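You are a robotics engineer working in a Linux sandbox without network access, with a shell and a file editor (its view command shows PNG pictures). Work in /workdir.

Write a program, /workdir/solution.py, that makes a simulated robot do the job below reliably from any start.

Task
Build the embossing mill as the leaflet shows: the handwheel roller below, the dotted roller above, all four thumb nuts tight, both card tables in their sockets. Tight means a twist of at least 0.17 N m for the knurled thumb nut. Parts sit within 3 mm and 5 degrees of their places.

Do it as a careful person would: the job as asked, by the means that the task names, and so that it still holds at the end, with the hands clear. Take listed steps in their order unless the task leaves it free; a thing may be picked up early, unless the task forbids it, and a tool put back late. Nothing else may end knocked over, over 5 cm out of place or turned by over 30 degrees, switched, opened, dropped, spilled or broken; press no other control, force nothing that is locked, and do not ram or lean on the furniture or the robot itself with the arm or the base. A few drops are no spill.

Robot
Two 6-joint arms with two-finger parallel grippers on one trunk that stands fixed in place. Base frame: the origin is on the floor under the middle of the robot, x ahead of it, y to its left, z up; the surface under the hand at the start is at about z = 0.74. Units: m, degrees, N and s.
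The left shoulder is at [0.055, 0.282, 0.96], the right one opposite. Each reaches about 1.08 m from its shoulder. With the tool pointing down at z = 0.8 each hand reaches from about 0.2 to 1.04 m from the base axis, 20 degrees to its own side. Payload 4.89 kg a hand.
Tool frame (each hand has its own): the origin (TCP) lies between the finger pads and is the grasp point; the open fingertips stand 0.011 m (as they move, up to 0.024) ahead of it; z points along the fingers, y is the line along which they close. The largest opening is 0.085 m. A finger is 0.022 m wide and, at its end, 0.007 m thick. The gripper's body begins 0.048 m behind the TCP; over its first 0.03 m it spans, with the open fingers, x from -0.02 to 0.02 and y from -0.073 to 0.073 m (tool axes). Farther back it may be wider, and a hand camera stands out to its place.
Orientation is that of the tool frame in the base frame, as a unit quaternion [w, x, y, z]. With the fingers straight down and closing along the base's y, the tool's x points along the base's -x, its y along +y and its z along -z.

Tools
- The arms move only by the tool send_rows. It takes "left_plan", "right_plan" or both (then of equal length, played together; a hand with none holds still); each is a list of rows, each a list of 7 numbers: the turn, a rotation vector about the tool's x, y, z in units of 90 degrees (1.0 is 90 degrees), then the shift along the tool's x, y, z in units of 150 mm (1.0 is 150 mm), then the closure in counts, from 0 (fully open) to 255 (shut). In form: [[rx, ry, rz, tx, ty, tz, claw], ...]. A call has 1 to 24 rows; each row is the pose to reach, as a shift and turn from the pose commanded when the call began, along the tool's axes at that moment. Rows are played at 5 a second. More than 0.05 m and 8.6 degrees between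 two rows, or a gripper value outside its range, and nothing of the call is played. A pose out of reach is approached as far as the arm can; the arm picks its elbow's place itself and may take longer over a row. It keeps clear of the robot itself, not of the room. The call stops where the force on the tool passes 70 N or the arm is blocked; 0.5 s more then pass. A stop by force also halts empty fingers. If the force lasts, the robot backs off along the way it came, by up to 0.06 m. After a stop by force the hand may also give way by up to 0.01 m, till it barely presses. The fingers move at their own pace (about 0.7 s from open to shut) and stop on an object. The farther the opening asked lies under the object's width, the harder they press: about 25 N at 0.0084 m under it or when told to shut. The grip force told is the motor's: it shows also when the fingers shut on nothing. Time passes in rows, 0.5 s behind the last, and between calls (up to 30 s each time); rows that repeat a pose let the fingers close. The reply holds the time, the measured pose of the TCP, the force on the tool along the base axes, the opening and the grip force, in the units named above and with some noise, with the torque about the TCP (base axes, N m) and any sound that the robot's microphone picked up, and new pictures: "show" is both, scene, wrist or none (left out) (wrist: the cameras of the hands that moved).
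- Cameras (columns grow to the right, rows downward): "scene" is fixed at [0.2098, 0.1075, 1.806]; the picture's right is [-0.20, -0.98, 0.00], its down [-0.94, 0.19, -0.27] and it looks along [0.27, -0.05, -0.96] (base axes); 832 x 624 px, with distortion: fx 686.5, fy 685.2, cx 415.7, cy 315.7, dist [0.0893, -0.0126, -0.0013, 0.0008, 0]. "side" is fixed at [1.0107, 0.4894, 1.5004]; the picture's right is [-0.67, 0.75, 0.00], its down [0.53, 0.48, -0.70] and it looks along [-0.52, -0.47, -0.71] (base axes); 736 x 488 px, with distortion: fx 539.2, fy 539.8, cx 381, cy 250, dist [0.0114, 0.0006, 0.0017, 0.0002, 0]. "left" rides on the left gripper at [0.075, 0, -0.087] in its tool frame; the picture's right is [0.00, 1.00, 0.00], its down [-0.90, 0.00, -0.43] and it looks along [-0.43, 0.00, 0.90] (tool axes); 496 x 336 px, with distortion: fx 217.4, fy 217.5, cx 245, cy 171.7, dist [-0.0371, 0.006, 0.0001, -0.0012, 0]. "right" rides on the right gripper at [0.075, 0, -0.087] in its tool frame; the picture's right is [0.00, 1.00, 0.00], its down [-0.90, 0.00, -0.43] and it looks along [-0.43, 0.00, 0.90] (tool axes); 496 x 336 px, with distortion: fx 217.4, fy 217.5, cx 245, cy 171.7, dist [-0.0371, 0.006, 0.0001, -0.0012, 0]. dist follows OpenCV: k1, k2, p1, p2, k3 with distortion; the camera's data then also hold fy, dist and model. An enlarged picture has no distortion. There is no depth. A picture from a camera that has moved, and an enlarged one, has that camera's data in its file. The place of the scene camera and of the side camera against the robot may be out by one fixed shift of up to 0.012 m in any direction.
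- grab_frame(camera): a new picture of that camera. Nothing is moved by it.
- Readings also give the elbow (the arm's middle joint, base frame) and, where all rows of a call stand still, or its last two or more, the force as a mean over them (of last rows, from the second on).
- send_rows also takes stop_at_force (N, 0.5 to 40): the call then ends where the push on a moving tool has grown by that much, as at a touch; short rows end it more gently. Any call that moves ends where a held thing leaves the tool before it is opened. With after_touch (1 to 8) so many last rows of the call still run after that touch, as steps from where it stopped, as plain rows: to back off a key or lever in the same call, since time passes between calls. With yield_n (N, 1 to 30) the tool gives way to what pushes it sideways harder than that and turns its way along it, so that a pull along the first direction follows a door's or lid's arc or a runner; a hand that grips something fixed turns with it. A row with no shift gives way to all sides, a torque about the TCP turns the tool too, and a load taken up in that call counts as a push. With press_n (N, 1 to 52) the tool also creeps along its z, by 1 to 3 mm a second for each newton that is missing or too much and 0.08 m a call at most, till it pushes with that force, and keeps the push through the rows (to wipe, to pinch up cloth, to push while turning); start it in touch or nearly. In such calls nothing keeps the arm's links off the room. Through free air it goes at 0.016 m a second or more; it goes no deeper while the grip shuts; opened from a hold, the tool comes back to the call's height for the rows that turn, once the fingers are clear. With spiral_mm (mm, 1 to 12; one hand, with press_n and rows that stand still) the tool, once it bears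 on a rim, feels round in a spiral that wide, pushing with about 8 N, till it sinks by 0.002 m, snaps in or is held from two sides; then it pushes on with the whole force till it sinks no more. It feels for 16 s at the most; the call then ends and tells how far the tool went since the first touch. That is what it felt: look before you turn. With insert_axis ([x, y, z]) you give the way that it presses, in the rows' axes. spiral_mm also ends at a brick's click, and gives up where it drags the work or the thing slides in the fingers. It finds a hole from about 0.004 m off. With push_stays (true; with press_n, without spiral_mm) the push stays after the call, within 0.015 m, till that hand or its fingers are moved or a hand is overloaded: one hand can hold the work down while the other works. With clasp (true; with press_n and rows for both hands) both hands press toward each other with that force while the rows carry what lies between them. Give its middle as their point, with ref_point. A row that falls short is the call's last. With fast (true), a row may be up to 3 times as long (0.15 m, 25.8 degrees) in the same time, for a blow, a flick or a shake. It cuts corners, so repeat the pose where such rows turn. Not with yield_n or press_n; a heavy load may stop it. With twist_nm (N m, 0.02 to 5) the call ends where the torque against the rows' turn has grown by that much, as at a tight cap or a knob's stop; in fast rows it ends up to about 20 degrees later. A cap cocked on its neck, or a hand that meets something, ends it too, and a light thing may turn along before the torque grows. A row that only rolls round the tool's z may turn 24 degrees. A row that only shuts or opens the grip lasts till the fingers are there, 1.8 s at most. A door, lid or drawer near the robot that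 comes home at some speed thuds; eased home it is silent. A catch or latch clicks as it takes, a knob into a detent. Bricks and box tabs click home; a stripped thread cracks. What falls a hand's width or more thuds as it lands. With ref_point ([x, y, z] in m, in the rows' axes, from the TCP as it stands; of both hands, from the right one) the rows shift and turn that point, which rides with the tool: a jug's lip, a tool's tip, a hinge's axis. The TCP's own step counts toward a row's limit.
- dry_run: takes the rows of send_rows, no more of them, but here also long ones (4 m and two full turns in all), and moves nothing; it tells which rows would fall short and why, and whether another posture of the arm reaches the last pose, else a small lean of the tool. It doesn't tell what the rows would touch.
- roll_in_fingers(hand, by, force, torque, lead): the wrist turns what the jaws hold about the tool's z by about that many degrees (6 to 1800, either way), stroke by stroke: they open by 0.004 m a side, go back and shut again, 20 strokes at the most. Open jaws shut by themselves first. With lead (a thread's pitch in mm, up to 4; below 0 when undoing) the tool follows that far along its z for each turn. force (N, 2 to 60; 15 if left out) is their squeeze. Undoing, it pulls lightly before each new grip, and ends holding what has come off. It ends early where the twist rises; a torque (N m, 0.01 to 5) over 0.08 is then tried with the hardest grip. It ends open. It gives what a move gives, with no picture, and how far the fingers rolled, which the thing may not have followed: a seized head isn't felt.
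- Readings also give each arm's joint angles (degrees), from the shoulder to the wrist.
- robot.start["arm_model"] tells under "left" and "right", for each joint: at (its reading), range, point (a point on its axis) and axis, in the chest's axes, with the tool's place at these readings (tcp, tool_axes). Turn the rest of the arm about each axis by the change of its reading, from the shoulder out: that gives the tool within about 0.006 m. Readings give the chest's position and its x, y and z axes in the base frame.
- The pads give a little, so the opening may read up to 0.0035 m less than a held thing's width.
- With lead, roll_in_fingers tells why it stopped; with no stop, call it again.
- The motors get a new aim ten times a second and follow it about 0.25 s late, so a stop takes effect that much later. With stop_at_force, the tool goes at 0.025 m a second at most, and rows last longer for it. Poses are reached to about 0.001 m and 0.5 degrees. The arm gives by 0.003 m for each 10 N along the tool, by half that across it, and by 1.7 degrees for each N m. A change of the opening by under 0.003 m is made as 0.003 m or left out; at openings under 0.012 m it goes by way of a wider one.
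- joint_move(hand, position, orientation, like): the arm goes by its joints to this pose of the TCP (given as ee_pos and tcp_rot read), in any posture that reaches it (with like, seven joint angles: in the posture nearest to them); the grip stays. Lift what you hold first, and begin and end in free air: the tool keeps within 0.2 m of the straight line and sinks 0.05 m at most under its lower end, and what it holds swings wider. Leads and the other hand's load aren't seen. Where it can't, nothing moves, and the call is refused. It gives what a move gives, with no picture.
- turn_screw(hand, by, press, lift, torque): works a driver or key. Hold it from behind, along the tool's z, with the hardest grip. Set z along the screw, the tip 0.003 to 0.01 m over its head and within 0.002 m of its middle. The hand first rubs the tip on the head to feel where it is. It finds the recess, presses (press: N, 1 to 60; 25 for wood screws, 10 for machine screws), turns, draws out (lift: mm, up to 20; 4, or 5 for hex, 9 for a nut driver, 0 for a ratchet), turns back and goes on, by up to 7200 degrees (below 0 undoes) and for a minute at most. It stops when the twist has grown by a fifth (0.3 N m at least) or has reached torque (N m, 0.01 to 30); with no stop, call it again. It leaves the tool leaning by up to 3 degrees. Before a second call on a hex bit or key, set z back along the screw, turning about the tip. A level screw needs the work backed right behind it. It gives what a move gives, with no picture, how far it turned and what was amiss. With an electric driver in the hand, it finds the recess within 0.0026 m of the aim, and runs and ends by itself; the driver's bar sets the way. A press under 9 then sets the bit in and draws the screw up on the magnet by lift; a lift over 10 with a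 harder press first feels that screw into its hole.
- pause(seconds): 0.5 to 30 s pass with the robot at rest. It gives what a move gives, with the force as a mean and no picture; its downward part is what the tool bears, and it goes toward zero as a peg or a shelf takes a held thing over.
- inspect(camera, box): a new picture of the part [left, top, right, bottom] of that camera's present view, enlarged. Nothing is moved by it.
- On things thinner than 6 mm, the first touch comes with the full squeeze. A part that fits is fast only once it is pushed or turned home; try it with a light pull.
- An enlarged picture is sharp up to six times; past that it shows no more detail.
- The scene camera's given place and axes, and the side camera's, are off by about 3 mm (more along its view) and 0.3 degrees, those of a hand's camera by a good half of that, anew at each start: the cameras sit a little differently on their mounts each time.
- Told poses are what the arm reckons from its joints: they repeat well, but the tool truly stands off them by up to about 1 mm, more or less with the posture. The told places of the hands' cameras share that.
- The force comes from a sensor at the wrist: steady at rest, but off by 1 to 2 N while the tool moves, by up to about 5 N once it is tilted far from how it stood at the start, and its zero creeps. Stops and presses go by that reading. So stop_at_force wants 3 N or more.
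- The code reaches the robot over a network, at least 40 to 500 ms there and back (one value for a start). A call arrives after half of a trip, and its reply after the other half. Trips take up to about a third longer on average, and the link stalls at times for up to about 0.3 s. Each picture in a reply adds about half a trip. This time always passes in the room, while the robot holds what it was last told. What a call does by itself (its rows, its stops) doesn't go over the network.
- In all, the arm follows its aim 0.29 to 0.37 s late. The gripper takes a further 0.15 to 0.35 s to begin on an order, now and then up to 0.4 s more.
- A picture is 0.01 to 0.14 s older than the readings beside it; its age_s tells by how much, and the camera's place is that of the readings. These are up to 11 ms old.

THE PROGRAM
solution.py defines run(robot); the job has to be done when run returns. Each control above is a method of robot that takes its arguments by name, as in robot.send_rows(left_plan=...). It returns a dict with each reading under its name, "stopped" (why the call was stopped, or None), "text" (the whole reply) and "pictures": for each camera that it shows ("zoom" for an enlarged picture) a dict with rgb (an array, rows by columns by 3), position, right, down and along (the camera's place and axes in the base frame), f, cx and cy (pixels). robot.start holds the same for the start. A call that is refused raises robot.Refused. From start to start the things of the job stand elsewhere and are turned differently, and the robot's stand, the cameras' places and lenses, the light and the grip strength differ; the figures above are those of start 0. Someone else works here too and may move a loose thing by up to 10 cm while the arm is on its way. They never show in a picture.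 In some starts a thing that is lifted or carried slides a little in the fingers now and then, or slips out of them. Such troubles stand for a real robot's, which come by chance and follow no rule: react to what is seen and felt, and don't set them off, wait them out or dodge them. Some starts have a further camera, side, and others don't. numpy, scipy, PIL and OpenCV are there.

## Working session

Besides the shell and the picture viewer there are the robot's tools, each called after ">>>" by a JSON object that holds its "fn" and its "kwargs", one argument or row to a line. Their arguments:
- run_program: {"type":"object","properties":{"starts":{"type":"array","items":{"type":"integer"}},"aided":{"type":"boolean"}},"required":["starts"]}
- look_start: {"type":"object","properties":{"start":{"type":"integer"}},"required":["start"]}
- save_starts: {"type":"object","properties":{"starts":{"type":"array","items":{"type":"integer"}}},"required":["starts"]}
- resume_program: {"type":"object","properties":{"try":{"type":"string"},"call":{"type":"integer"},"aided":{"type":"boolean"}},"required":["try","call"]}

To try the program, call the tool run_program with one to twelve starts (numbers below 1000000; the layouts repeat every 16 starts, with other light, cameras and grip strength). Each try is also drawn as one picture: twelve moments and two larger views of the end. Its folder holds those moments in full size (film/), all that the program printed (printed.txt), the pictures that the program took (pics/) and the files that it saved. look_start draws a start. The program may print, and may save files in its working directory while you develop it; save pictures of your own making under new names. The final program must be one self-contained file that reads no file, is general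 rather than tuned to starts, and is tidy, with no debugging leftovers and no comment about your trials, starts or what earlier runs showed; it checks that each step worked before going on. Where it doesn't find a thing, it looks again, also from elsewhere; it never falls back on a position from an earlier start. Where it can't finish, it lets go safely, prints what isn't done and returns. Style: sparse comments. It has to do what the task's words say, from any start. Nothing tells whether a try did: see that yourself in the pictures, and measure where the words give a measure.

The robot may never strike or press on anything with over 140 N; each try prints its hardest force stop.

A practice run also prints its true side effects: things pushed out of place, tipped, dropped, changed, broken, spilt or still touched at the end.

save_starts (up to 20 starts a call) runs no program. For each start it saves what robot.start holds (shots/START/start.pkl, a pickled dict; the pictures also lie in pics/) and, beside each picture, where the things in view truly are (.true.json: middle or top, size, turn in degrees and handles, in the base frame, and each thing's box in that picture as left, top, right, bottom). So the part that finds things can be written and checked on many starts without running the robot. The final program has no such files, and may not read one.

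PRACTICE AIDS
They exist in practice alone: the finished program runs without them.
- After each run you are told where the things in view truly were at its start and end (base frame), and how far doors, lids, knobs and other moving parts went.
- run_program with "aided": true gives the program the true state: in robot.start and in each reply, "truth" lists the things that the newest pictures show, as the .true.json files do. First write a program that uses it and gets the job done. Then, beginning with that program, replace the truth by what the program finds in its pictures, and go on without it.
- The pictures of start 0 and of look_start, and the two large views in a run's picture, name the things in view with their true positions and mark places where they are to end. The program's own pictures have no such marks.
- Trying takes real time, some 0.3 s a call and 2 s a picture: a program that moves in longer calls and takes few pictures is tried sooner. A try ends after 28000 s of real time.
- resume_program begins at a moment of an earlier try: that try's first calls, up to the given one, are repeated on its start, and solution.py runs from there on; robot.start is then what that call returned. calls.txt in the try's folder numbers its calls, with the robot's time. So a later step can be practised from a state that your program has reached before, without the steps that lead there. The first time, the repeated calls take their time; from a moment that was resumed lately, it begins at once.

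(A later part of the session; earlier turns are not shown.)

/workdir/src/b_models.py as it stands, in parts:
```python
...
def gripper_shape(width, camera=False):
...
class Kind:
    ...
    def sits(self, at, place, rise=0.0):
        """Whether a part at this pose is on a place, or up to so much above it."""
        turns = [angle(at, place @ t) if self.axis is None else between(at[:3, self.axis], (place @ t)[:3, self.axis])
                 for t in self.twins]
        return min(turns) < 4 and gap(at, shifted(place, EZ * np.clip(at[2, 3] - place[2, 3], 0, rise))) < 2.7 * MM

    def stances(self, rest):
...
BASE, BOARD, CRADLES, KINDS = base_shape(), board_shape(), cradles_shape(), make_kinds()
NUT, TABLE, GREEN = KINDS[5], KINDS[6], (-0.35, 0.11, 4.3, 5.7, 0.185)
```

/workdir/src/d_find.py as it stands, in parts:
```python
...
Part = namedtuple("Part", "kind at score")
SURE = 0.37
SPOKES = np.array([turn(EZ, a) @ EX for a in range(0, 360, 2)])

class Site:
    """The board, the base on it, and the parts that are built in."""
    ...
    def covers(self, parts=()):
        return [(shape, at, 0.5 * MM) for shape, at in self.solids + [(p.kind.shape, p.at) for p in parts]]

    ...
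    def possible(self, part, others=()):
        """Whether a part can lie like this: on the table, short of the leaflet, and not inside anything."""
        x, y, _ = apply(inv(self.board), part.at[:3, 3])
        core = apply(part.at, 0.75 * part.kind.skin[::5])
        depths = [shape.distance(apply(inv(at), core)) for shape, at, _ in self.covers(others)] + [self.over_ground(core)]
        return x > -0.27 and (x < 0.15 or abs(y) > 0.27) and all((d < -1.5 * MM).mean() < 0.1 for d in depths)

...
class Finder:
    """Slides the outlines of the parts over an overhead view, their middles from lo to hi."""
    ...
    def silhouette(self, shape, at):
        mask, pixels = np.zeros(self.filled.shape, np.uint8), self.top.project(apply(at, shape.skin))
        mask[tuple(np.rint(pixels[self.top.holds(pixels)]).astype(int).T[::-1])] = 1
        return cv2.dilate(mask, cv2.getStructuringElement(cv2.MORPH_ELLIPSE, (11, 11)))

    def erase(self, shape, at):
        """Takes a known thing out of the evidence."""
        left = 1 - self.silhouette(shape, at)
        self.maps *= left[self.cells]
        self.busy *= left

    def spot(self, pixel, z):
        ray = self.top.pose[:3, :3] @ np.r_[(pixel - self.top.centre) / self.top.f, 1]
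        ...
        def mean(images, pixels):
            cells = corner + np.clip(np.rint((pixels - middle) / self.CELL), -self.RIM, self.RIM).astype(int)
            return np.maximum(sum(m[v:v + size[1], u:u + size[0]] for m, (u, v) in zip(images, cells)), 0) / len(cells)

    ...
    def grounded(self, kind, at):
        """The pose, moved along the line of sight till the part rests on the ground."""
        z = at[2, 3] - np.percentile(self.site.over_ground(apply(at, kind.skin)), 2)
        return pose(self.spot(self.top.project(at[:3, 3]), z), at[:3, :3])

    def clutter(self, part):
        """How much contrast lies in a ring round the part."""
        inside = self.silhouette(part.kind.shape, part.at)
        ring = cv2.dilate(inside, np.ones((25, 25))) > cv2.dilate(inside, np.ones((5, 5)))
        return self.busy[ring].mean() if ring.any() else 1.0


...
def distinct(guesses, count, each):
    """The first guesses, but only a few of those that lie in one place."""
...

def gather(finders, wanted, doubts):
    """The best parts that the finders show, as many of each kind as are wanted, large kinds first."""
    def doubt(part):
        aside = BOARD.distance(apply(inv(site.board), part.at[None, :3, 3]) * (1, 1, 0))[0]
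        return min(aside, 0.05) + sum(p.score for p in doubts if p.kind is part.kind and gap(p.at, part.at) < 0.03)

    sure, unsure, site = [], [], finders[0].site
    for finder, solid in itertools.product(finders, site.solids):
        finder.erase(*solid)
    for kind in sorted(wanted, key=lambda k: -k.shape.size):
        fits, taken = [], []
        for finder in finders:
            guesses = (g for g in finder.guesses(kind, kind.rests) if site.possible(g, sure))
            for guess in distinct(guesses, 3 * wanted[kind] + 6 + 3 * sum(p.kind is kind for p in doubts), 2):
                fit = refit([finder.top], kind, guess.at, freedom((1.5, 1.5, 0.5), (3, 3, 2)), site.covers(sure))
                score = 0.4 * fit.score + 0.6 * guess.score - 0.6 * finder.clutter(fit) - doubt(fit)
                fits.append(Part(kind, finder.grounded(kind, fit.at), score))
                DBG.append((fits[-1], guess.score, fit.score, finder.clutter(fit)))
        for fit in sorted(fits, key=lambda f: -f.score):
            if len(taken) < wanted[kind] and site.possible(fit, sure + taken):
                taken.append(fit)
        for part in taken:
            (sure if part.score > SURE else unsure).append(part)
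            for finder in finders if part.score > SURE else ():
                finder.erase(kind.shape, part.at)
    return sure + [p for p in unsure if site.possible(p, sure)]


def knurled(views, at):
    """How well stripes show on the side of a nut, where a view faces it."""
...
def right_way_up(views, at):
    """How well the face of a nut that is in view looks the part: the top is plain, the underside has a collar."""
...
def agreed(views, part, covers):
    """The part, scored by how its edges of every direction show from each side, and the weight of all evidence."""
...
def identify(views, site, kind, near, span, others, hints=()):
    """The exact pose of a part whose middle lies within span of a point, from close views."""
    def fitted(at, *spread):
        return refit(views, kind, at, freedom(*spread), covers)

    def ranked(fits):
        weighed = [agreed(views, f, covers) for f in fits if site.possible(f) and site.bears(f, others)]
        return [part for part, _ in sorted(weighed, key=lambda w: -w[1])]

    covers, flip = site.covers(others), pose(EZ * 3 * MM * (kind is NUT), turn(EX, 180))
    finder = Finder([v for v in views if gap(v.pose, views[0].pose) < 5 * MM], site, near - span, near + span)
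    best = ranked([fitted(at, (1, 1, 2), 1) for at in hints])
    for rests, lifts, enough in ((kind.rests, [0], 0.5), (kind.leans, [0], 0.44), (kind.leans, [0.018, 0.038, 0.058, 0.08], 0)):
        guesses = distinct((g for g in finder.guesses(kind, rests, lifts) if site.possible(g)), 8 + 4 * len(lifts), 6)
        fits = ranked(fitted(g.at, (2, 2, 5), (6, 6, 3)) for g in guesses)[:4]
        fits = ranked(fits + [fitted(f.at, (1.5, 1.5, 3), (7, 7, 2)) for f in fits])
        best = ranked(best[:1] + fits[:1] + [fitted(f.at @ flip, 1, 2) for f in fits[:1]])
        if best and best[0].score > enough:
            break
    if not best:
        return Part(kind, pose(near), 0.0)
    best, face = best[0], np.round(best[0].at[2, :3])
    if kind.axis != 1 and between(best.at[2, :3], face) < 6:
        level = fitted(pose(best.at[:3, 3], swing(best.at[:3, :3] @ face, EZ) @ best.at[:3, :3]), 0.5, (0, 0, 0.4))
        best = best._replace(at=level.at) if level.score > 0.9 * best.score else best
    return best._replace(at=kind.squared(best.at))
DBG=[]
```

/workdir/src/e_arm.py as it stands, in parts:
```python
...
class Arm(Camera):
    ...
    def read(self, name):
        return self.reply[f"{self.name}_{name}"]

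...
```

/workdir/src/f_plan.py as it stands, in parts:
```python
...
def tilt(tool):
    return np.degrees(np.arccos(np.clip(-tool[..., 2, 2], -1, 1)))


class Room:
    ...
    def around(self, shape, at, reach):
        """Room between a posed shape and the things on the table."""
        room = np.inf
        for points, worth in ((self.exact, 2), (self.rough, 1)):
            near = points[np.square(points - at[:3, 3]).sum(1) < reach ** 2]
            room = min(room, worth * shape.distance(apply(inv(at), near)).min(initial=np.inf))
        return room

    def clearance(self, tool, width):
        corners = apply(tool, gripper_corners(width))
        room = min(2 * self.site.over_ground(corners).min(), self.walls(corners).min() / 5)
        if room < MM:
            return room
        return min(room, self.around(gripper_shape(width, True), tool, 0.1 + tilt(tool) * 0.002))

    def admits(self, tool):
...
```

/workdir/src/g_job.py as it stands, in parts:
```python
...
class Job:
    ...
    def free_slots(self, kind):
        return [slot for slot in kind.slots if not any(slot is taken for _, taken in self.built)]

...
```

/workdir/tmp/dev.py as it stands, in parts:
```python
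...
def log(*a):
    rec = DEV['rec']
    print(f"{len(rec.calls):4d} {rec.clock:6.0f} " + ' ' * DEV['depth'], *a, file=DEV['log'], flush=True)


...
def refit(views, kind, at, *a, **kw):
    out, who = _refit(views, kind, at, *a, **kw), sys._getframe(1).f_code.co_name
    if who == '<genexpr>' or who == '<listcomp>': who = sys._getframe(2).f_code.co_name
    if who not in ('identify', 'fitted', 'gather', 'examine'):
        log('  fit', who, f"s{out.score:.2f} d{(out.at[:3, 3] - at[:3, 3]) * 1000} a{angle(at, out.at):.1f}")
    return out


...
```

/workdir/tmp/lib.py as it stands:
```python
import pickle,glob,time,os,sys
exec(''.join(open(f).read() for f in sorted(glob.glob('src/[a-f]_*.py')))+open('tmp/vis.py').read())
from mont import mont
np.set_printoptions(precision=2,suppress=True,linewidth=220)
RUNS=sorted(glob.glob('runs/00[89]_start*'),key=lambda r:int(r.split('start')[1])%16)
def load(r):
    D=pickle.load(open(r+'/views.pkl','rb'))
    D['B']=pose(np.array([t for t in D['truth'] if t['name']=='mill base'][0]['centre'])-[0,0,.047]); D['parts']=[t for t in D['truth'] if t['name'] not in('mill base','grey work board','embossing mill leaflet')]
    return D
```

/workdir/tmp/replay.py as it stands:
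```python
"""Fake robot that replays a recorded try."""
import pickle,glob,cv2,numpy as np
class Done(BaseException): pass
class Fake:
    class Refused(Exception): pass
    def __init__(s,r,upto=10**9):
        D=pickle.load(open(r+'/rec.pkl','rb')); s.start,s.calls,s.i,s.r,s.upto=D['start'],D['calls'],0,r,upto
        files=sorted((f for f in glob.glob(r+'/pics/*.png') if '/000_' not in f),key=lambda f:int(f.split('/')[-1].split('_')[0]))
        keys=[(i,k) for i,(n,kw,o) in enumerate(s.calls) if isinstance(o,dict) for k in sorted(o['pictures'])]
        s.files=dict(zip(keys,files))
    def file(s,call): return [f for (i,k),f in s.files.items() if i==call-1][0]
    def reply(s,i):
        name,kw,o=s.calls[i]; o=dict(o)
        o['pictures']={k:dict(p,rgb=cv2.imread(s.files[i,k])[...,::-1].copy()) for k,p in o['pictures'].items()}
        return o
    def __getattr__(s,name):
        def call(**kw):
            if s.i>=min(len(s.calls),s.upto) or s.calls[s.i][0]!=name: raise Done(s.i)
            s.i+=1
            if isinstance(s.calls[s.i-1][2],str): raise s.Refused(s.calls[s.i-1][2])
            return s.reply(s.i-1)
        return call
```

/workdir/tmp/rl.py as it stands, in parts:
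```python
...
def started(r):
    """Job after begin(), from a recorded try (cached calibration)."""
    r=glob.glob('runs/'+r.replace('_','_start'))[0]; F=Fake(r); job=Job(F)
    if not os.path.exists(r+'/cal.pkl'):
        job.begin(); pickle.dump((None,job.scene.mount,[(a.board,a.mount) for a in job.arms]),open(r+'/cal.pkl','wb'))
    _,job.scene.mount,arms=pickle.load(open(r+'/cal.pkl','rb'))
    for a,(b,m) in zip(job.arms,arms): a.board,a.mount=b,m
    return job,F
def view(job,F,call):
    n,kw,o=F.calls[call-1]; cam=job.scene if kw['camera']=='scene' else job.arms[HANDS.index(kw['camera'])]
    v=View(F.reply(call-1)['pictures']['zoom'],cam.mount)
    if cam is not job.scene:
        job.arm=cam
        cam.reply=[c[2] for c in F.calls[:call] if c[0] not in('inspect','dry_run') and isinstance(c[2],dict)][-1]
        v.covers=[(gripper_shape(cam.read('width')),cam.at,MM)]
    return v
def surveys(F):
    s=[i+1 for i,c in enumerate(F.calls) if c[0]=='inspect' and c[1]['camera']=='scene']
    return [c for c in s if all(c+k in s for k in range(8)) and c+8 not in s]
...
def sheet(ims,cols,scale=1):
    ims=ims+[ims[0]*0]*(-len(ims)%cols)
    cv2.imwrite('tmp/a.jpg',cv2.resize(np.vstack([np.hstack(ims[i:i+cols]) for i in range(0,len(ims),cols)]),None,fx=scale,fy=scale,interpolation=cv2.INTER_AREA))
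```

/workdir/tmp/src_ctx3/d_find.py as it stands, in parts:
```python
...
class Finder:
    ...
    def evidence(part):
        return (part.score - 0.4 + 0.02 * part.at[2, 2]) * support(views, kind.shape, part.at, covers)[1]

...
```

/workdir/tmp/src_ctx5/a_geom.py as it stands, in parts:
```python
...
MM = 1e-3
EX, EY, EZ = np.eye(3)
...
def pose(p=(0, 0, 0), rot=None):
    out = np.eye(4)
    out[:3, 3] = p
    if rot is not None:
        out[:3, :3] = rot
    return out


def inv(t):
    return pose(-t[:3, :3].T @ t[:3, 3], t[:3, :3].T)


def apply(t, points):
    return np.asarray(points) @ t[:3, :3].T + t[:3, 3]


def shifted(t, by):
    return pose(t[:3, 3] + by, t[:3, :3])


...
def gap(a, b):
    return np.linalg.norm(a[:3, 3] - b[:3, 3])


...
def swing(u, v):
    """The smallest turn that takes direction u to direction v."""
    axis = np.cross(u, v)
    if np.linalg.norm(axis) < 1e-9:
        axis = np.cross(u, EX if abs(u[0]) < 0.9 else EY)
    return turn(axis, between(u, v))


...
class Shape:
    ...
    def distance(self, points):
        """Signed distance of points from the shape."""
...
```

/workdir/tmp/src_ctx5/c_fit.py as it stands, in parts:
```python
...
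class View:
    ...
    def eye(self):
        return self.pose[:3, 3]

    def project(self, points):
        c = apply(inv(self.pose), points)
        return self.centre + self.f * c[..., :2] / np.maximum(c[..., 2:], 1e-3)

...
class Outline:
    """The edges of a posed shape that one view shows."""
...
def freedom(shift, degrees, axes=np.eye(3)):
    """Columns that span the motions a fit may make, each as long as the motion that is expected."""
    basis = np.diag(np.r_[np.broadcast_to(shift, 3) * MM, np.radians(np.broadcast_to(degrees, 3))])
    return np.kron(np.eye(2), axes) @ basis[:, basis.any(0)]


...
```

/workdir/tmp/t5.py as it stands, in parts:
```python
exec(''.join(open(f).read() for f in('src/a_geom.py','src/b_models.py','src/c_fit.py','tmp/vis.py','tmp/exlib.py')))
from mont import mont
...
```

View /workdir/tmp/a.jpg

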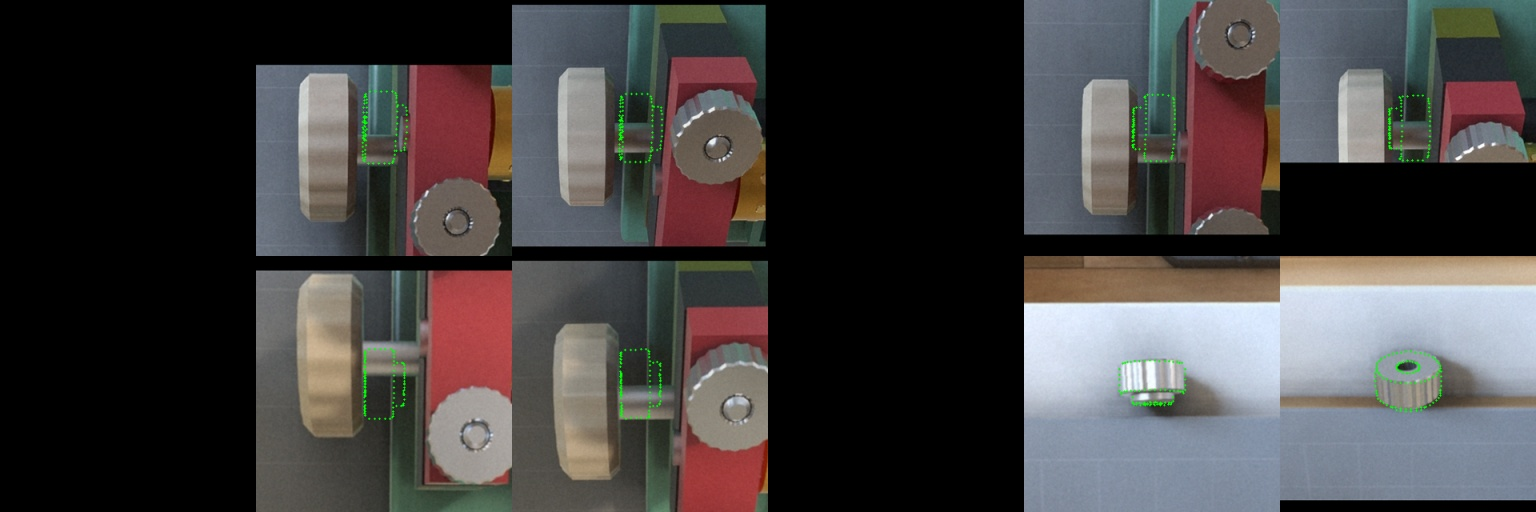

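```bash
cd /workdir && cat > tmp/t33.py <<'E'
exec(open('tmp/rl.py').read())
ims=[]
def crop(v,at,r=70,out=320,img=None):
    im=v.rgb[...,::-1].copy() if img is None else img
    u,w=v.project(at[:3,3]); k=out/(2*r*2)
    M=np.array([[k,0,out/2-k*u],[0,k,out/2-k*w]]); im=cv2.warpAffine(im,M,(out,out),flags=cv2.INTER_CUBIC)
    for q in Outline(v,NUT.shape,at).pixels: cv2.circle(im,tuple(np.rint(M@np.r_[q,1]).astype(int)),1,(0,255,0),-1)
    return im
for r,c,p,z in (('017_184',737,(17.7,-103.2,10.8),(0,1,0)),('017_184',1499,(-11.6,-103.1,10.8),(0,1,0)),('017_189',1236,(20.9,-96.6,10.8),(0,1,0)),('017_189',1194,(-200.3,321.9,10.9),(0,1,0))):
    job,F=started(r); s=[x for x in surveys(F) if x<c][-1]; B=job.arms[0].board
    at=B@pose(np.array(p)*MM,swing(EZ,np.array(z,float))); vs=[view(job,F,s+k) for k in range(8)]
    site=Site(B,built=[(k,sl) for k in KINDS[:5] for sl in k.slots]); h=np.array([.05,.05,0]); m=at[:3,3].copy(); m[2]=B[2,3]+.012
    f=Finder(vs,site,m-h,m+h); print(s,job.scene.wide.eye,f.filled.mean())
    ims.append(crop(f.top,at,50))
    mask=np.zeros(f.filled.shape,np.uint8)
    for so in site.solids: mask|=f.silhouette(*so)
    im=f.top.rgb[...,::-1].copy(); im[mask>0,2]=200; ims.append(crop(f.top,at,50,img=im))
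sheet(ims,4,1)
E
python3 tmp/t33.py | head -70
```

```text
558 [0.05 0.05 1.78] 1.0
1467 [0.05 0.05 1.78] 1.0
1204 [ 0.25 -0.12  1.82] 1.0
1162 [ 0.25 -0.12  1.82] 0.9840700692041523
```

View /workdir/tmp/a.jpg

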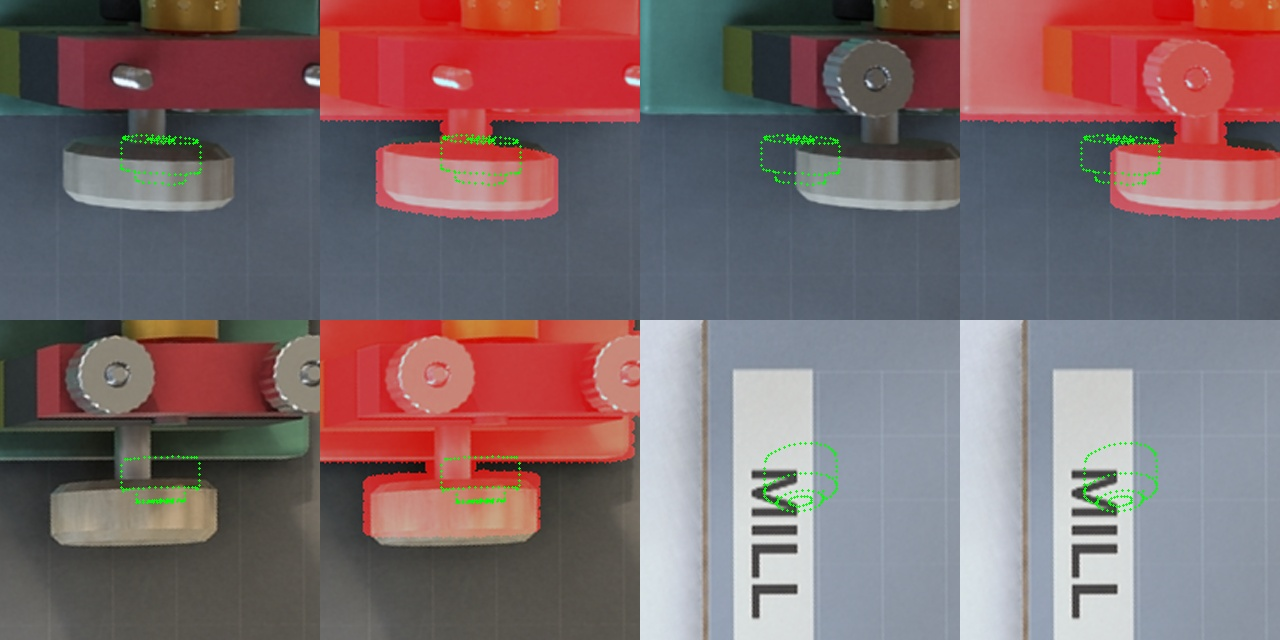

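```bash
cd /workdir && cat > tmp/t34.py <<'E'
"""replay logged surveys: t34.py RUN:call,call ..."""
exec(open('tmp/rl.py').read())
def built_at(F,call):
    out=[]; last=None
    for l in open(F.r+'/log.txt'):
        m=re.match(r' *(\d+) +\d+ +seen_in_place (.*?) \[([^\]]*)\]',l)
        if m: last=m
        m=re.match(r' *(\d+) +\d+ += seen_in_place True',l)
        if m and int(m.group(1))<call:
            k=[k for k in KINDS if k.name==last.group(2)][0]; p=np.array(last.group(3).split(),float)*MM
            out.append((k,min(k.slots,key=lambda s:np.linalg.norm(s[:3,3]-p))))
    return out
def sights(job,F,s):
    middle=job.arms[0].board[:3,3]+(-0.045,0,0.012)
    out=[([view(job,F,s+k) for k in range(8)],middle,np.array([.23,.49,0]))]; c=s+8
    while True:
        nxt=[i+1 for i in range(c-1,min(c+12,len(F.calls))) if F.calls[i][0]=='inspect'][:4]
        if len(nxt)<4 or nxt[3]-nxt[0]!=3 or F.calls[nxt[0]-1][1]['camera']=='scene' or len(out)==5: return out
        vs=[view(job,F,i) for i in nxt]; y=vs[0].eye[1]-middle[1]; c=nxt[3]+1
        if vs[0].eye[2]<1.12: return out
        out.append((vs,middle+EY*y,np.array([.23,.13 if abs(y)<.2 else .2,0])))
if __name__=='__main__':
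  for a in sys.argv[1:]:
    r,cs=a.split(':'); job,F=started(r); B=job.arms[0].board
    for c in cs.split(','):
        s=[x for x in surveys(F) if x<=int(c)][-1]; job.built=built_at(F,s); site=Site(B,built=job.built); DBG.clear(); t0=time.time()
        S=sights(job,F,s); P=gather([Finder(v,site,p-h,p+h) for v,p,h in S],{k:len(job.free_slots(k)) for k in KINDS if job.free_slots(k)},[])
        print(r,s,len(S),'sights',len(job.built),'built',round(time.time()-t0),'s')
        for p in P:
            d=[d for d in DBG if d[0] is p][0]
            print('   ',p.kind.name[:7],((inv(B)@p.at)[:3,3]*1000).round(),round(p.score,2),np.array(d[1:]))
E
python3 tmp/t34.py 017_184:737,1499 017_189:1236 | head -40
```

```text
017_184 558 5 sights 8 built 57 s
    card ta [-28. 242.  24.] 0.62 [0.64 0.63 0.04]
    card ta [  74. -323.   24.] 0.58 [0.64 0.52 0.01]
    thumb n [-120.    4.    7.] 0.53 [0.64 0.48 0.07]
    thumb n [  18. -102.   11.] 0.52 [0.31 0.88 0.03]
    thumb n [ -11. -102.   11.] 0.51 [0.24 0.91 0.  ]
    thumb n [  11. -256.    7.] 0.51 [0.54 0.54 0.05]
017_184 1467 5 sights 11 built 56 s
    card ta [ -79. -279.   24.] 0.69 [0.72 0.7  0.03]
    card ta [  73. -322.   24.] 0.59 [0.64 0.52 0.01]
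    thumb n [ -11. -102.   11.] 0.53 [0.29 0.91 0.01]
017_189 1204 5 sights 11 built 52 s
    card ta [  -5. -260.   20.] 0.54 [0.52 0.62 0.04]
    card ta [ 90. 397.  19.] 0.5 [0.52 0.58 0.05]
    thumb n [-200.  322.   11.] 0.44 [0.51 0.68 0.23]
```

```bash
cd /workdir && cat > tmp/t35.py <<'E'
"""occupied studs in logged search_mill views"""
exec(open('tmp/t34.py').read().split("if __name__")[0])
for r in sys.argv[1:]:
    job,F=started(r); n=0
    for l in open(F.r+'/log.txt'):
        m=re.match(r' *(\d+) +\d+ +search_mill thumb nut',l)
        if not m: continue
        n+=1
        if n%2==0 or n>8: continue
        c=int(m.group(1)); cs=[i+1 for i in range(c,min(c+12,len(F.calls))) if F.calls[i][0]=='inspect'][:4]
        vs=[view(job,F,i) for i in cs]; B=job.arm.board; built=[b for b in built_at(F,c) if b[0] is not NUT]; site=Site(B,built=built); cov=site.covers()
        print(r,c,end=': ')
        for s in NUT.slots:
            fs=[refit(vs,NUT,B@shifted(s,EZ*up),freedom((1,1,2),1),cov) for up in (0,NUT.rise)]
            f=max(fs,key=lambda f:f.score)
            print(f"[{f.score:.2f} a{agreed(vs,f,cov)[0].score:.2f} k{knurled(vs,f.at):.1f} u{right_way_up(vs,f.at):.1f} z{(f.at[2,3]-B[2,3])*1000:.0f} {'S' if NUT.sits(f.at,B@s,NUT.rise) else '-'}]",end=' ')
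        print(flush=True)
E
(python3 tmp/t35.py 017_184 017_189 > tmp/o1 2>&1 & python3 tmp/t35.py 017_178 017_183 017_190 017_179 > tmp/o2 2>&1; wait); cat tmp/o1 tmp/o2 | head -40
```

```text
017_184 472: [0.10 a0.04 k1.0 u0.5 z92 -] [0.10 a0.03 k1.0 u0.3 z91 -] [0.64 a0.46 k1.0 u0.7 z92 -] [0.23 a0.08 k1.0 u0.5 z95 -] 
017_184 590: [0.12 a0.04 k1.0 u0.4 z92 -] [0.11 a0.03 k1.0 u0.3 z92 -] [0.62 a0.43 k1.0 u0.7 z92 S] [0.21 a0.08 k1.0 u0.5 z96 -] 
017_184 1376: [0.61 a0.58 k1.0 u1.0 z88 -] [0.76 a0.73 k1.0 u1.0 z87 S] [0.65 a0.48 k1.0 u0.7 z92 -] [0.65 a0.57 k1.0 u0.9 z87 S] 
017_184 1626: [0.63 a0.67 k1.0 u1.1 z88 -] [0.74 a0.68 k1.0 u1.0 z88 S] [0.61 a0.43 k1.0 u0.7 z92 S] [0.65 a0.54 k1.0 u0.9 z87 -] 
017_189 472: [0.08 a0.00 k1.0 u0.0 z81 -] [0.64 a0.58 k1.0 u1.0 z87 -] [0.55 a0.38 k1.0 u0.7 z92 -] [0.17 a0.04 k1.0 u0.3 z95 -] 
017_189 643: [0.17 a0.06 k1.0 u0.4 z94 -] [0.64 a0.36 k0.6 u1.0 z87 -] [0.53 a0.53 k1.0 u1.1 z91 -] [0.18 a0.02 k1.0 u0.2 z95 -] 
017_189 761: [0.08 a0.00 k1.0 u0.0 z82 -] [0.66 a0.45 k0.7 u0.9 z87 -] [0.56 a0.39 k1.0 u0.8 z91 -] [0.19 a0.05 k1.0 u0.3 z96 -] 
017_189 1284: [0.60 a0.69 k1.0 u1.2 z87 -] [0.66 a0.53 k0.9 u0.9 z87 -] [0.55 a0.42 k1.0 u0.8 z91 -] [0.60 a0.34 k0.8 u0.8 z85 -] 
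017_178 522: [0.63 a0.49 k0.7 u1.2 z92 S] [0.78 a0.74 k1.0 u1.0 z87 -] [0.19 a0.07 k1.0 u0.6 z95 -] [0.19 a0.07 k1.0 u0.5 z98 -] 
017_178 744: [0.67 a0.71 k1.0 u1.1 z89 -] [0.78 a0.73 k1.0 u1.0 z87 -] [0.18 a0.07 k1.0 u0.6 z95 -] [0.22 a0.10 k1.0 u0.5 z95 -] 
017_178 966: [0.69 a0.65 k1.0 u1.0 z87 S] [0.80 a0.90 k1.0 u1.2 z87 -] [0.18 a0.06 k1.0 u0.7 z95 -] [0.17 a0.07 k1.0 u0.6 z98 -] 
017_178 1342: [0.71 a0.76 k1.0 u1.1 z87 -] [0.81 a0.83 k1.0 u1.1 z87 -] [0.70 a0.57 k1.0 u0.8 z91 -] [0.72 a0.59 k1.0 u0.9 z87 -] 
017_183 434: [0.15 a0.05 k1.0 u0.4 z89 S] [0.16 a0.07 k0.9 u0.5 z90 -] [0.17 a0.06 k1.0 u0.6 z95 -] [0.69 a0.69 k1.0 u1.0 z87 -] 
017_183 650: [0.14 a0.05 k1.0 u0.5 z90 -] [0.16 a0.09 k1.0 u0.6 z97 -] [0.65 a0.61 k1.0 u1.0 z91 S] [0.69 a0.68 k1.0 u1.0 z87 -] 
017_183 847: [0.13 a0.05 k1.0 u0.6 z95 -] [0.10 a0.01 k0.4 u0.5 z86 -] [0.61 a0.48 k1.0 u0.8 z88 -] [0.66 a0.70 k1.0 u1.1 z87 -] 
017_183 1062: [0.70 a0.77 k1.0 u1.2 z92 S] [0.16 a0.07 k1.0 u0.5 z102 -] [0.67 a0.67 k1.0 u1.0 z87 -] [0.72 a0.72 k1.0 u1.0 z87 -] 
017_190 620: [0.64 a0.62 k1.0 u1.0 z91 -] [0.14 a0.05 k0.9 u0.4 z91 -] [0.15 a0.06 k1.0 u0.7 z94 -] [0.64 a0.59 k1.0 u1.0 z87 -] 
017_190 842: [0.64 a0.59 k1.0 u1.0 z89 -] [0.09 a0.03 k1.0 u0.4 z84 -] [0.16 a0.07 k1.0 u0.7 z94 -] [0.66 a0.64 k1.0 u1.0 z87 -] 
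017_190 1064: [0.67 a0.71 k1.0 u1.1 z87 -] [0.10 a0.04 k1.0 u0.5 z92 -] [0.17 a0.06 k0.9 u0.6 z94 -] [0.64 a0.63 k1.0 u1.0 z87 -] 
017_190 1329: [0.65 a0.65 k1.0 u1.0 z86 S] [0.07 a0.01 k0.4 u0.6 z86 -] [0.64 a0.49 k1.0 u0.8 z90 S] [0.65 a0.56 k1.0 u0.9 z87 -] 
017_179 470: [0.62 a0.68 k1.0 u1.1 z92 -] [0.15 a0.00 k0.2 u0.1 z89 -] [0.19 a0.04 k1.0 u0.4 z96 -] [0.61 a0.43 k1.0 u0.8 z87 -] 
017_179 694: [0.64 a0.71 k1.0 u1.2 z90 S] [0.15 a0.00 k0.2 u0.0 z90 -] [0.16 a0.07 k1.0 u0.5 z96 -] [0.60 a0.38 k1.0 u0.7 z87 -] 
017_179 918: [0.63 a0.71 k1.0 u1.2 z88 -] [0.14 a0.01 k0.3 u0.2 z88 -] [0.18 a0.05 k1.0 u0.3 z92 S] [0.59 a0.35 k1.0 u0.7 z87 -] 
017_179 1184: [0.60 a0.73 k1.0 u1.2 z87 -] [0.17 a0.02 k0.7 u0.2 z93 -] [0.61 a0.53 k1.0 u0.9 z91 S] [0.54 a0.31 k1.0 u0.6 z87 -] 
```

```bash
cd /workdir && sed -i 's/            print(f"\[{f.score:.2f} a.*$/            if f.score>.4: print(f"[{f.score:.2f} {(inv(B@s)@f.at)[:3,3]*1000} {(inv(B)@f.at)[:2,2]*57}]",end=" ")/; s/n%2==0 or n>8/n%4!=3 or n>8/' tmp/t35.py; python3 tmp/t35.py 017_184 017_189 017_178 017_183 017_190 017_179 | sed 's/  */ /g' | head -20; grep -h "fit seen_in_place" -B1 runs/017_start*/log.txt | grep -A1 "thumb nut" | grep "fit seen" | sed 's/  */ /g' | head -40
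```

```text
017_184 590: [0.62 [-0.41 -0.59 5.63] [-1.53 -4.36]] 
017_184 1626: [0.62 [-0.59 -0. 1.23] [ 2. -2.62]] [0.74 [-0.65 -0.05 0.98] [1.38 0.65]] [0.61 [-0.55 -0.22 5.91] [-2.4 -2.3]] [0.65 [-0.44 -0.47 0.66] [-1.43 4.53]] 
017_189 643: [0.65 [-0.08 -0.94 0.46] [-0.58 4.68]] [0.54 [ 0.02 -0.64 4.42] [-3.99 -3.66]] 
017_189 1284: [0.60 [ 0.08 -1.17 0.84] [ 1.88 -3.75]] [0.66 [ 0.07 -1.68 0.32] [0.29 5.47]] [0.55 [ 0.28 -1.32 4.66] [-5.18 1.03]] [0.60 [ 0.66 -2.59 -0.99] [-2.77 1.28]] 
017_178 744: [0.67 [-0.44 -1.45 2.96] [ 3.79 -2.31]] [0.80 [-0.12 -2.14 0.34] [1.75 3.21]] 
017_178 1342: [0.70 [-0.99 -3.04 0.31] [ 3.24 -0.7 ]] [0.81 [-0.5 -3.64 0.34] [0.29 4.44]] [0.70 [-0.7 -2.97 4.03] [-0.83 -3.54]] [0.71 [-0.21 -3.72 0.02] [-1.85 4.27]] 
017_183 650: [0.65 [ 0.07 -0.61 4.05] [-1.67 -3.03]] [0.70 [ 0.29 -1.35 0.34] [-2.74 4.57]] 
017_183 1062: [0.69 [-0.49 -1.33 5.23] [-0.95 -2.81]] [0.66 [-0.23 -1.25 0.53] [-2.38 -3.38]] [0.73 [-0.33 -1.84 0.84] [-1.64 4.69]] 
017_190 842: [0.63 [-0.39 -1.06 2.22] [ 0.62 -2.73]] [0.66 [ 0.49 -2.06 -0.15] [-2.03 4.78]] 
017_190 1329: [0.65 [-0.64 -2.3 0.08] [-1.44 -4.13]] [0.65 [-0.58 -2.3 3.92] [-1.48 -3.73]] [0.65 [ 0.17 -3.12 0.22] [-2.7 4.15]] 
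017_179 694: [0.65 [-2.24 -1. 3.31] [3.72 2.01]] [0.60 [ 0.59 -1.34 0.32] [-5.01 8.02]] 
017_179 1184: [0.60 [-2.49 -1.85 0.68] [ 2.49 -0.8 ]] [0.62 [-2.45 -0.9 4.59] [3.05 1.29]] [0.57 [ 0.44 -1.95 0.63] [-4.79 7.7 ]] 
 400 874 fit seen_in_place s0.70 d[ 0.2 -0.4 0.2] a1.0
 998 2067 fit seen_in_place s0.69 d[-0.7 -1.6 0.5] a2.3
1109 2327 fit seen_in_place s0.76 d[ 0.8 -1.1 1.1] a1.7
1707 3515 fit seen_in_place s0.71 d[-0.8 -1.8 0.4] a1.7
 347 655 fit seen_in_place s0.69 d[ 0.6 -0.6 1.6] a1.3
 950 1717 fit seen_in_place s0.72 d[-0.9 -1.4 0. ] a1.4
1552 2787 fit seen_in_place s0.73 d[-0.1 -1.7 1.4] a1.2
1623 2942 fit seen_in_place s0.65 d[ 0.4 -0.7 1.4] a1.1
 951 1557 fit seen_in_place s0.73 d[-0.6 -1.8 0.8] a1.0
1502 2382 fit seen_in_place s0.64 d[ 0. -1.7 -0.2] a1.6
1573 2521 fit seen_in_place s0.76 d[ 0. -0.4 1.2] a1.6
1643 2650 fit seen_in_place s0.73 d[-0.3 0.1 0. ] a1.2
 406 745 fit seen_in_place s0.73 d[ 0.2 -0.9 0.9] a1.0
 965 1615 fit seen_in_place s0.69 d[-0.5 -0.6 -0.7] a1.5
1489 2430 fit seen_in_place s0.67 d[-0.8 -1. -0.1] a1.9
1683 2758 fit seen_in_place s0.67 d[-0. -1.1 0.6] a1.1
 667 1119 fit seen_in_place s0.75 d[ 0.4 -0.2 1.4] a1.4
 737 1248 fit seen_in_place s0.72 d[ 0.1 -0.2 0.5] a1.2
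1125 2122 fit seen_in_place s0.70 d[-0.4 0.9 -0.3] a1.4
1281 3041 fit seen_in_place s0.68 d[ 0.4 -0.3 0.9] a1.6
1351 3178 fit seen_in_place s0.74 d[ 0.3 -0.3 1.1] a1.7
 324 540 fit seen_in_place s0.66 d[ 0.1 -0.7 0.4] a1.5
 928 1557 fit seen_in_place s0.66 d[ 0.2 -0.8 0.8] a1.5
1041 1778 fit seen_in_place s0.63 d[ 0.1 -0.3 -0.6] a1.7
 483 981 fit seen_in_place s0.75 d[ 0. -0.4 1.3] a1.1
1096 2080 fit seen_in_place s0.70 d[-0.5 -1.9 0.5] a1.3
1695 3169 fit seen_in_place s0.64 d[ 0.1 -0.9 -0.5] a2.0
1873 3492 fit seen_in_place s0.67 d[-0.2 -0.5 0.8] a1.6
```

```bash
cd /workdir && grep -h "TROUBLE" runs/017_start*/log.txt | grep -v "fit_one" | awk '{$1="";$2="";print}' | sort | uniq -c | sort -rn | head -20; grep -n "TROUBLE pick" runs/017_start179/log.txt; n=$(grep -n "TROUBLE pick the fingers met" runs/017_start179/log.txt | head -1 | cut -d: -f1); sed -n "$((n-12)),$((n))p" runs/017_start179/log.txt | sed 's/  */ /g' | cut -c1-220; n=$(grep -n "TROUBLE pick the fingers missed" runs/017_start189/log.txt | head -1 | cut -d: -f1); sed -n "$((n-12)),$((n))p" runs/017_start189/log.txt | sed 's/  */ /g' | cut -c1-220
```

```text
     62   TROUBLE tighten the thumb nut doesn't get tight
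     18   TROUBLE examine the thumb nut isn't where it seemed to be
     13   TROUBLE pick stopped in row 5 (left hand): the held thing left the tool; the commanded pose is now the measured one
     12   TROUBLE examine the spacer block isn't where it seemed to be
      6   TROUBLE pick the spacer block has moved
      4   TROUBLE insert the thumb nut doesn't go into its place
      3   TROUBLE insert stopped in row 5 (left hand): the held thing left the tool; the commanded pose is now the measured one
      2   TROUBLE insert stopped in row 4 (left hand): the held thing left the tool; the commanded pose is now the measured one
      1   TROUBLE pick the fingers missed the thumb nut
      1   TROUBLE pick the fingers met something on their way to the thumb nut
      1   TROUBLE pick the card table has moved
      1   TROUBLE pick stopped in row 5 (right hand): the held thing left the tool; the commanded pose is now the measured one
      1   TROUBLE insert stopped in row 7 (left hand): the held thing left the tool; the commanded pose is now the measured one
      1   TROUBLE insert stopped in row 5 (right hand): the held thing left the tool; the commanded pose is now the measured one
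      1   TROUBLE insert stopped in row 4 (right hand): the held thing left the tool; the commanded pose is now the measured one
448: 264    495    TROUBLE pick the fingers met something on their way to the thumb nut
1694:1632   2964    TROUBLE pick the card table has moved
 254 477 examine <thumb nut [-124.4 -284.3 7.3] z[-6.1 14.7 55.1] h89.4 s0.59>
 256 481 - send r 13 [ -56.1 -284.3 151.6] z[-16.9 0.1 -54.8] h90.1 w85.1 g0 [-0.5 0.4 -0.4] 
 258 484 - send r 6 [-151.5 -284.7 163.3] z[ 17.7 -0.2 -54.5] h90.0 w85.1 g0 [ 1.1 0.6 -0.8] 
 259 484 identified <thumb nut [-125.5 -283.3 7.6] z[ 1.1 7.1 56.8] h81.3 s0.53>
 259 484 = examine <thumb nut [-125.5 -283.3 7.6] z[ 1.1 7.1 56.8] h81.3 s0.53> cpu 2.1
 259 484 plan thumb nut [-125.5 -283.3 7.6] z[ 1.1 7.1 56.8] h81.3 . . 0.0000
 260 484 = plan <cost 2 w22/38 at[-0. 0. 22.4] tilt0 goal [ 28.4 -69.4 92.5] z[ 0. 0. 57.3] h90.7> cpu 1.7
 260 484 pick <thumb nut [-125.5 -283.3 7.6] z[ 1.1 7.1 56.8] h81.3 s0.53> <cost 2 w22/38 at[-0. 0. 22.4] tilt0 goal [ 28.4 -69.4 92.5] z[ 0. 0. 57.3] h90.7>
 261 490 - send r 4 [-124.6 -273.9 124.6] z[ -0.9 -7.3 -56.8] h81.1 w85.1 g0 [-0.6 -0.4 -0.4] 
 262 492 - send r 3 [-124. -275.9 74.5] z[ -1.4 -6.7 -56.9] h81.3 w38.0 g0 [-0.5 0.2 -0.2] 
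 263 492 fit pick s0.60 d[ 0.6 -0.2 -0.5] a0.1
 264 495 - send r 11 {'stop_at_force': 6} [-124.1 -277.5 53.4] z[ -1.1 -6.9 -56.9] h81.2 w38.0 g0 [0.1 0.7 0.7] stopped in row 7 (right hand): the force on the tool changed by as much as was asked; the 
 264 495 TROUBLE pick the fingers met something on their way to the thumb nut
 328 550 - send l 12 [131.4 173.3 157.3] z[-11.9 -11.7 -54.8] h135.1 w85.1 g0 [-0.1 -0.3 0.5] 
 330 552 - send l 6 [ 65.4 108. 171.3] z[ 12.3 12.7 -54.5] h135.2 w85.1 g0 [0. 0.9 0.4] 
 331 552 identified <thumb nut [ 97.2 127.1 6.4] z[ 2.8 -4.9 57. ] h-60.3 s0.56>
 331 552 = examine <thumb nut [ 97.2 127.1 6.4] z[ 2.8 -4.9 57. ] h-60.3 s0.56> cpu 1.9
 331 552 plan thumb nut [ 97.2 127.1 6.4] z[ 2.8 -4.9 57. ] h-60.3 . . 0.0000
 332 552 = plan <cost 3 w22/38 at[ 0. -0. 23.9] tilt0 goal [-27.7 70. 92.5] z[ 0. -0. 57.3] h-60.0> cpu 4.1
 332 552 pick <thumb nut [ 97.2 127.1 6.4] z[ 2.8 -4.9 57. ] h-60.3 s0.56> <cost 3 w22/38 at[ 0. -0. 23.9] tilt0 goal [-27.7 70. 92.5] z[ 0. -0. 57.3] h-60.0>
 333 560 - send l 8 [100.6 121.6 122.3] z[ -2.6 4.6 -57.1] h89.4 w85.1 g0 [-0.5 -0.2 0.2] 
 334 562 - send l 3 [100.3 121.3 75. ] z[ -2.9 5.2 -57. ] h89.6 w38.0 g0 [-0.3 0.6 1.4] 
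 335 562 fit pick s0.55 d[-0.2 0.4 0.1] a0.0
 336 565 - send l 10 {'stop_at_force': 6} [ 98.1 124.7 30.8] z[ -2.8 4.7 -57. ] h89.6 w38.0 g0 [0.2 1. 1. ] 
 337 566 - send l 1 [ 98.1 124.8 30.8] z[ -2.8 4.7 -57. ] h89.6 w11.9 g0 [0.1 0.7 0.8] 
 337 566 TROUBLE pick the fingers missed the thumb nut
```

```bash
cd /workdir && cp -r src tmp/src_ctx6 && python3 - <<'E'
def sub(f,a,b):
    s=open(f).read(); assert s.count(a)==1,(f,a,s.count(a)); open(f,'w').write(s.replace(a,b))
sub('src/b_models.py','''        return min(turns) < 4 and gap(at, shifted(place, EZ * np.clip(at[2, 3] - place[2, 3], 0, rise))) < 2.7 * MM
''','''        nearest = shifted(place, EZ * np.clip(at[2, 3] - place[2, 3], 0, rise))
        return min(turns) < (12 if self.rise else 4) and gap(at, nearest) < 2.7 * MM
''')
f='src/d_find.py'
sub(f,'''        left = 1 - self.silhouette(shape, at)
        self.maps *= left[self.cells]
        self.busy *= left
''','''        left = 1 - self.silhouette(shape, at)
        self.busy *= left
        if shape is not CRADLES:
            self.maps *= left[self.cells]
''')
sub(f,'''        """Takes a known thing out of the evidence."""''','''        """Takes a known thing out of the evidence. The cradles' edges stay, as the rollers share them."""''')
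sub(f,'''def gather(finders, wanted, doubts):
    """The best parts that the finders show, as many of each kind as are wanted, large kinds first."""
    def doubt(part):
        aside = BOARD.distance(apply(inv(site.board), part.at[None, :3, 3]) * (1, 1, 0))[0]
        return min(aside, 0.05) + sum(p.score for p in doubts if p.kind is part.kind and gap(p.at, part.at) < 0.03)

''','''def doubted(part, doubts):
    return sum(p.score for p in doubts if p.kind is part.kind and gap(p.at, part.at) < 0.03)


def gather(finders, wanted, doubts):
    """The best parts that the finders show, as many of each kind as are wanted, large kinds first."""
    def rated(finder, guess):
        kind, covers = guess.kind, site.covers(sure)
        fit = refit([finder.top], kind, guess.at, freedom((1.5, 1.5, 0.5), (3, 3, 2)), covers)
        shown, whole = (Outline(finder.top, kind.shape, fit.at, c).weights.sum() for c in (covers, ()))
        aside = BOARD.distance(apply(inv(site.board), fit.at[None, :3, 3]) * (1, 1, 0))[0]
        score = 0.4 * fit.score * min(shown / (0.7 * whole + 1), 1) + 0.6 * (guess.score - finder.clutter(fit))
        out = Part(kind, finder.grounded(kind, fit.at), score - min(aside, 0.05) - doubted(fit, doubts))
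        DBG.append((out, guess.score, fit.score, finder.clutter(fit)))
        return out

''')
sub(f,'''            for guess in distinct(guesses, 3 * wanted[kind] + 6 + 3 * sum(p.kind is kind for p in doubts), 2):
                fit = refit([finder.top], kind, guess.at, freedom((1.5, 1.5, 0.5), (3, 3, 2)), site.covers(sure))
                score = 0.4 * fit.score + 0.6 * guess.score - 0.6 * finder.clutter(fit) - doubt(fit)
                fits.append(Part(kind, finder.grounded(kind, fit.at), score))
                DBG.append((fits[-1], guess.score, fit.score, finder.clutter(fit)))
''','''            count = 3 * wanted[kind] + 6 + 3 * sum(p.kind is kind for p in doubts)
            fits += [rated(finder, guess) for guess in distinct(guesses, count, 2)]
''')
sub(f,'''    return sure + [p for p in unsure if site.possible(p, sure)]''','''    return sure + [p for p in unsure if site.possible(p, [s for s in sure if s.score > CLEAR])]''')
sub(f,'SURE = 0.37\n','SURE, CLEAR = 0.37, 0.44\n')
sub(f,'(kind.leans, [0], 0.44)','(kind.leans, [0], CLEAR)')
sub('src/f_plan.py','''        if room < MM:
            return room
        return min(room, self.around(gripper_shape(width, True), tool, 0.1 + tilt(tool) * 0.002))
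''','''        for reach in (0.035, 0.1 + tilt(tool) * 0.002):
            if room >= MM:
                room = min(room, self.around(gripper_shape(width, True), tool, reach))
        return room
''')
E
grep -n "clearance(" src/*.py
```

```text
src/f_plan.py:42:    def clearance(self, tool, width):
src/f_plan.py:80:            room = min(room, self.clearance(tool @ pose((0, 0, -back)), w))
src/g_job.py:73:            if all(room.admits(t) and room.clearance(t, WIDEST) > 5 * MM for t in tools) and room.passable(tools):
src/g_job.py:266:            if slid or room.clearance(seated, width) < -3 * MM or not room.admits(seated):
```

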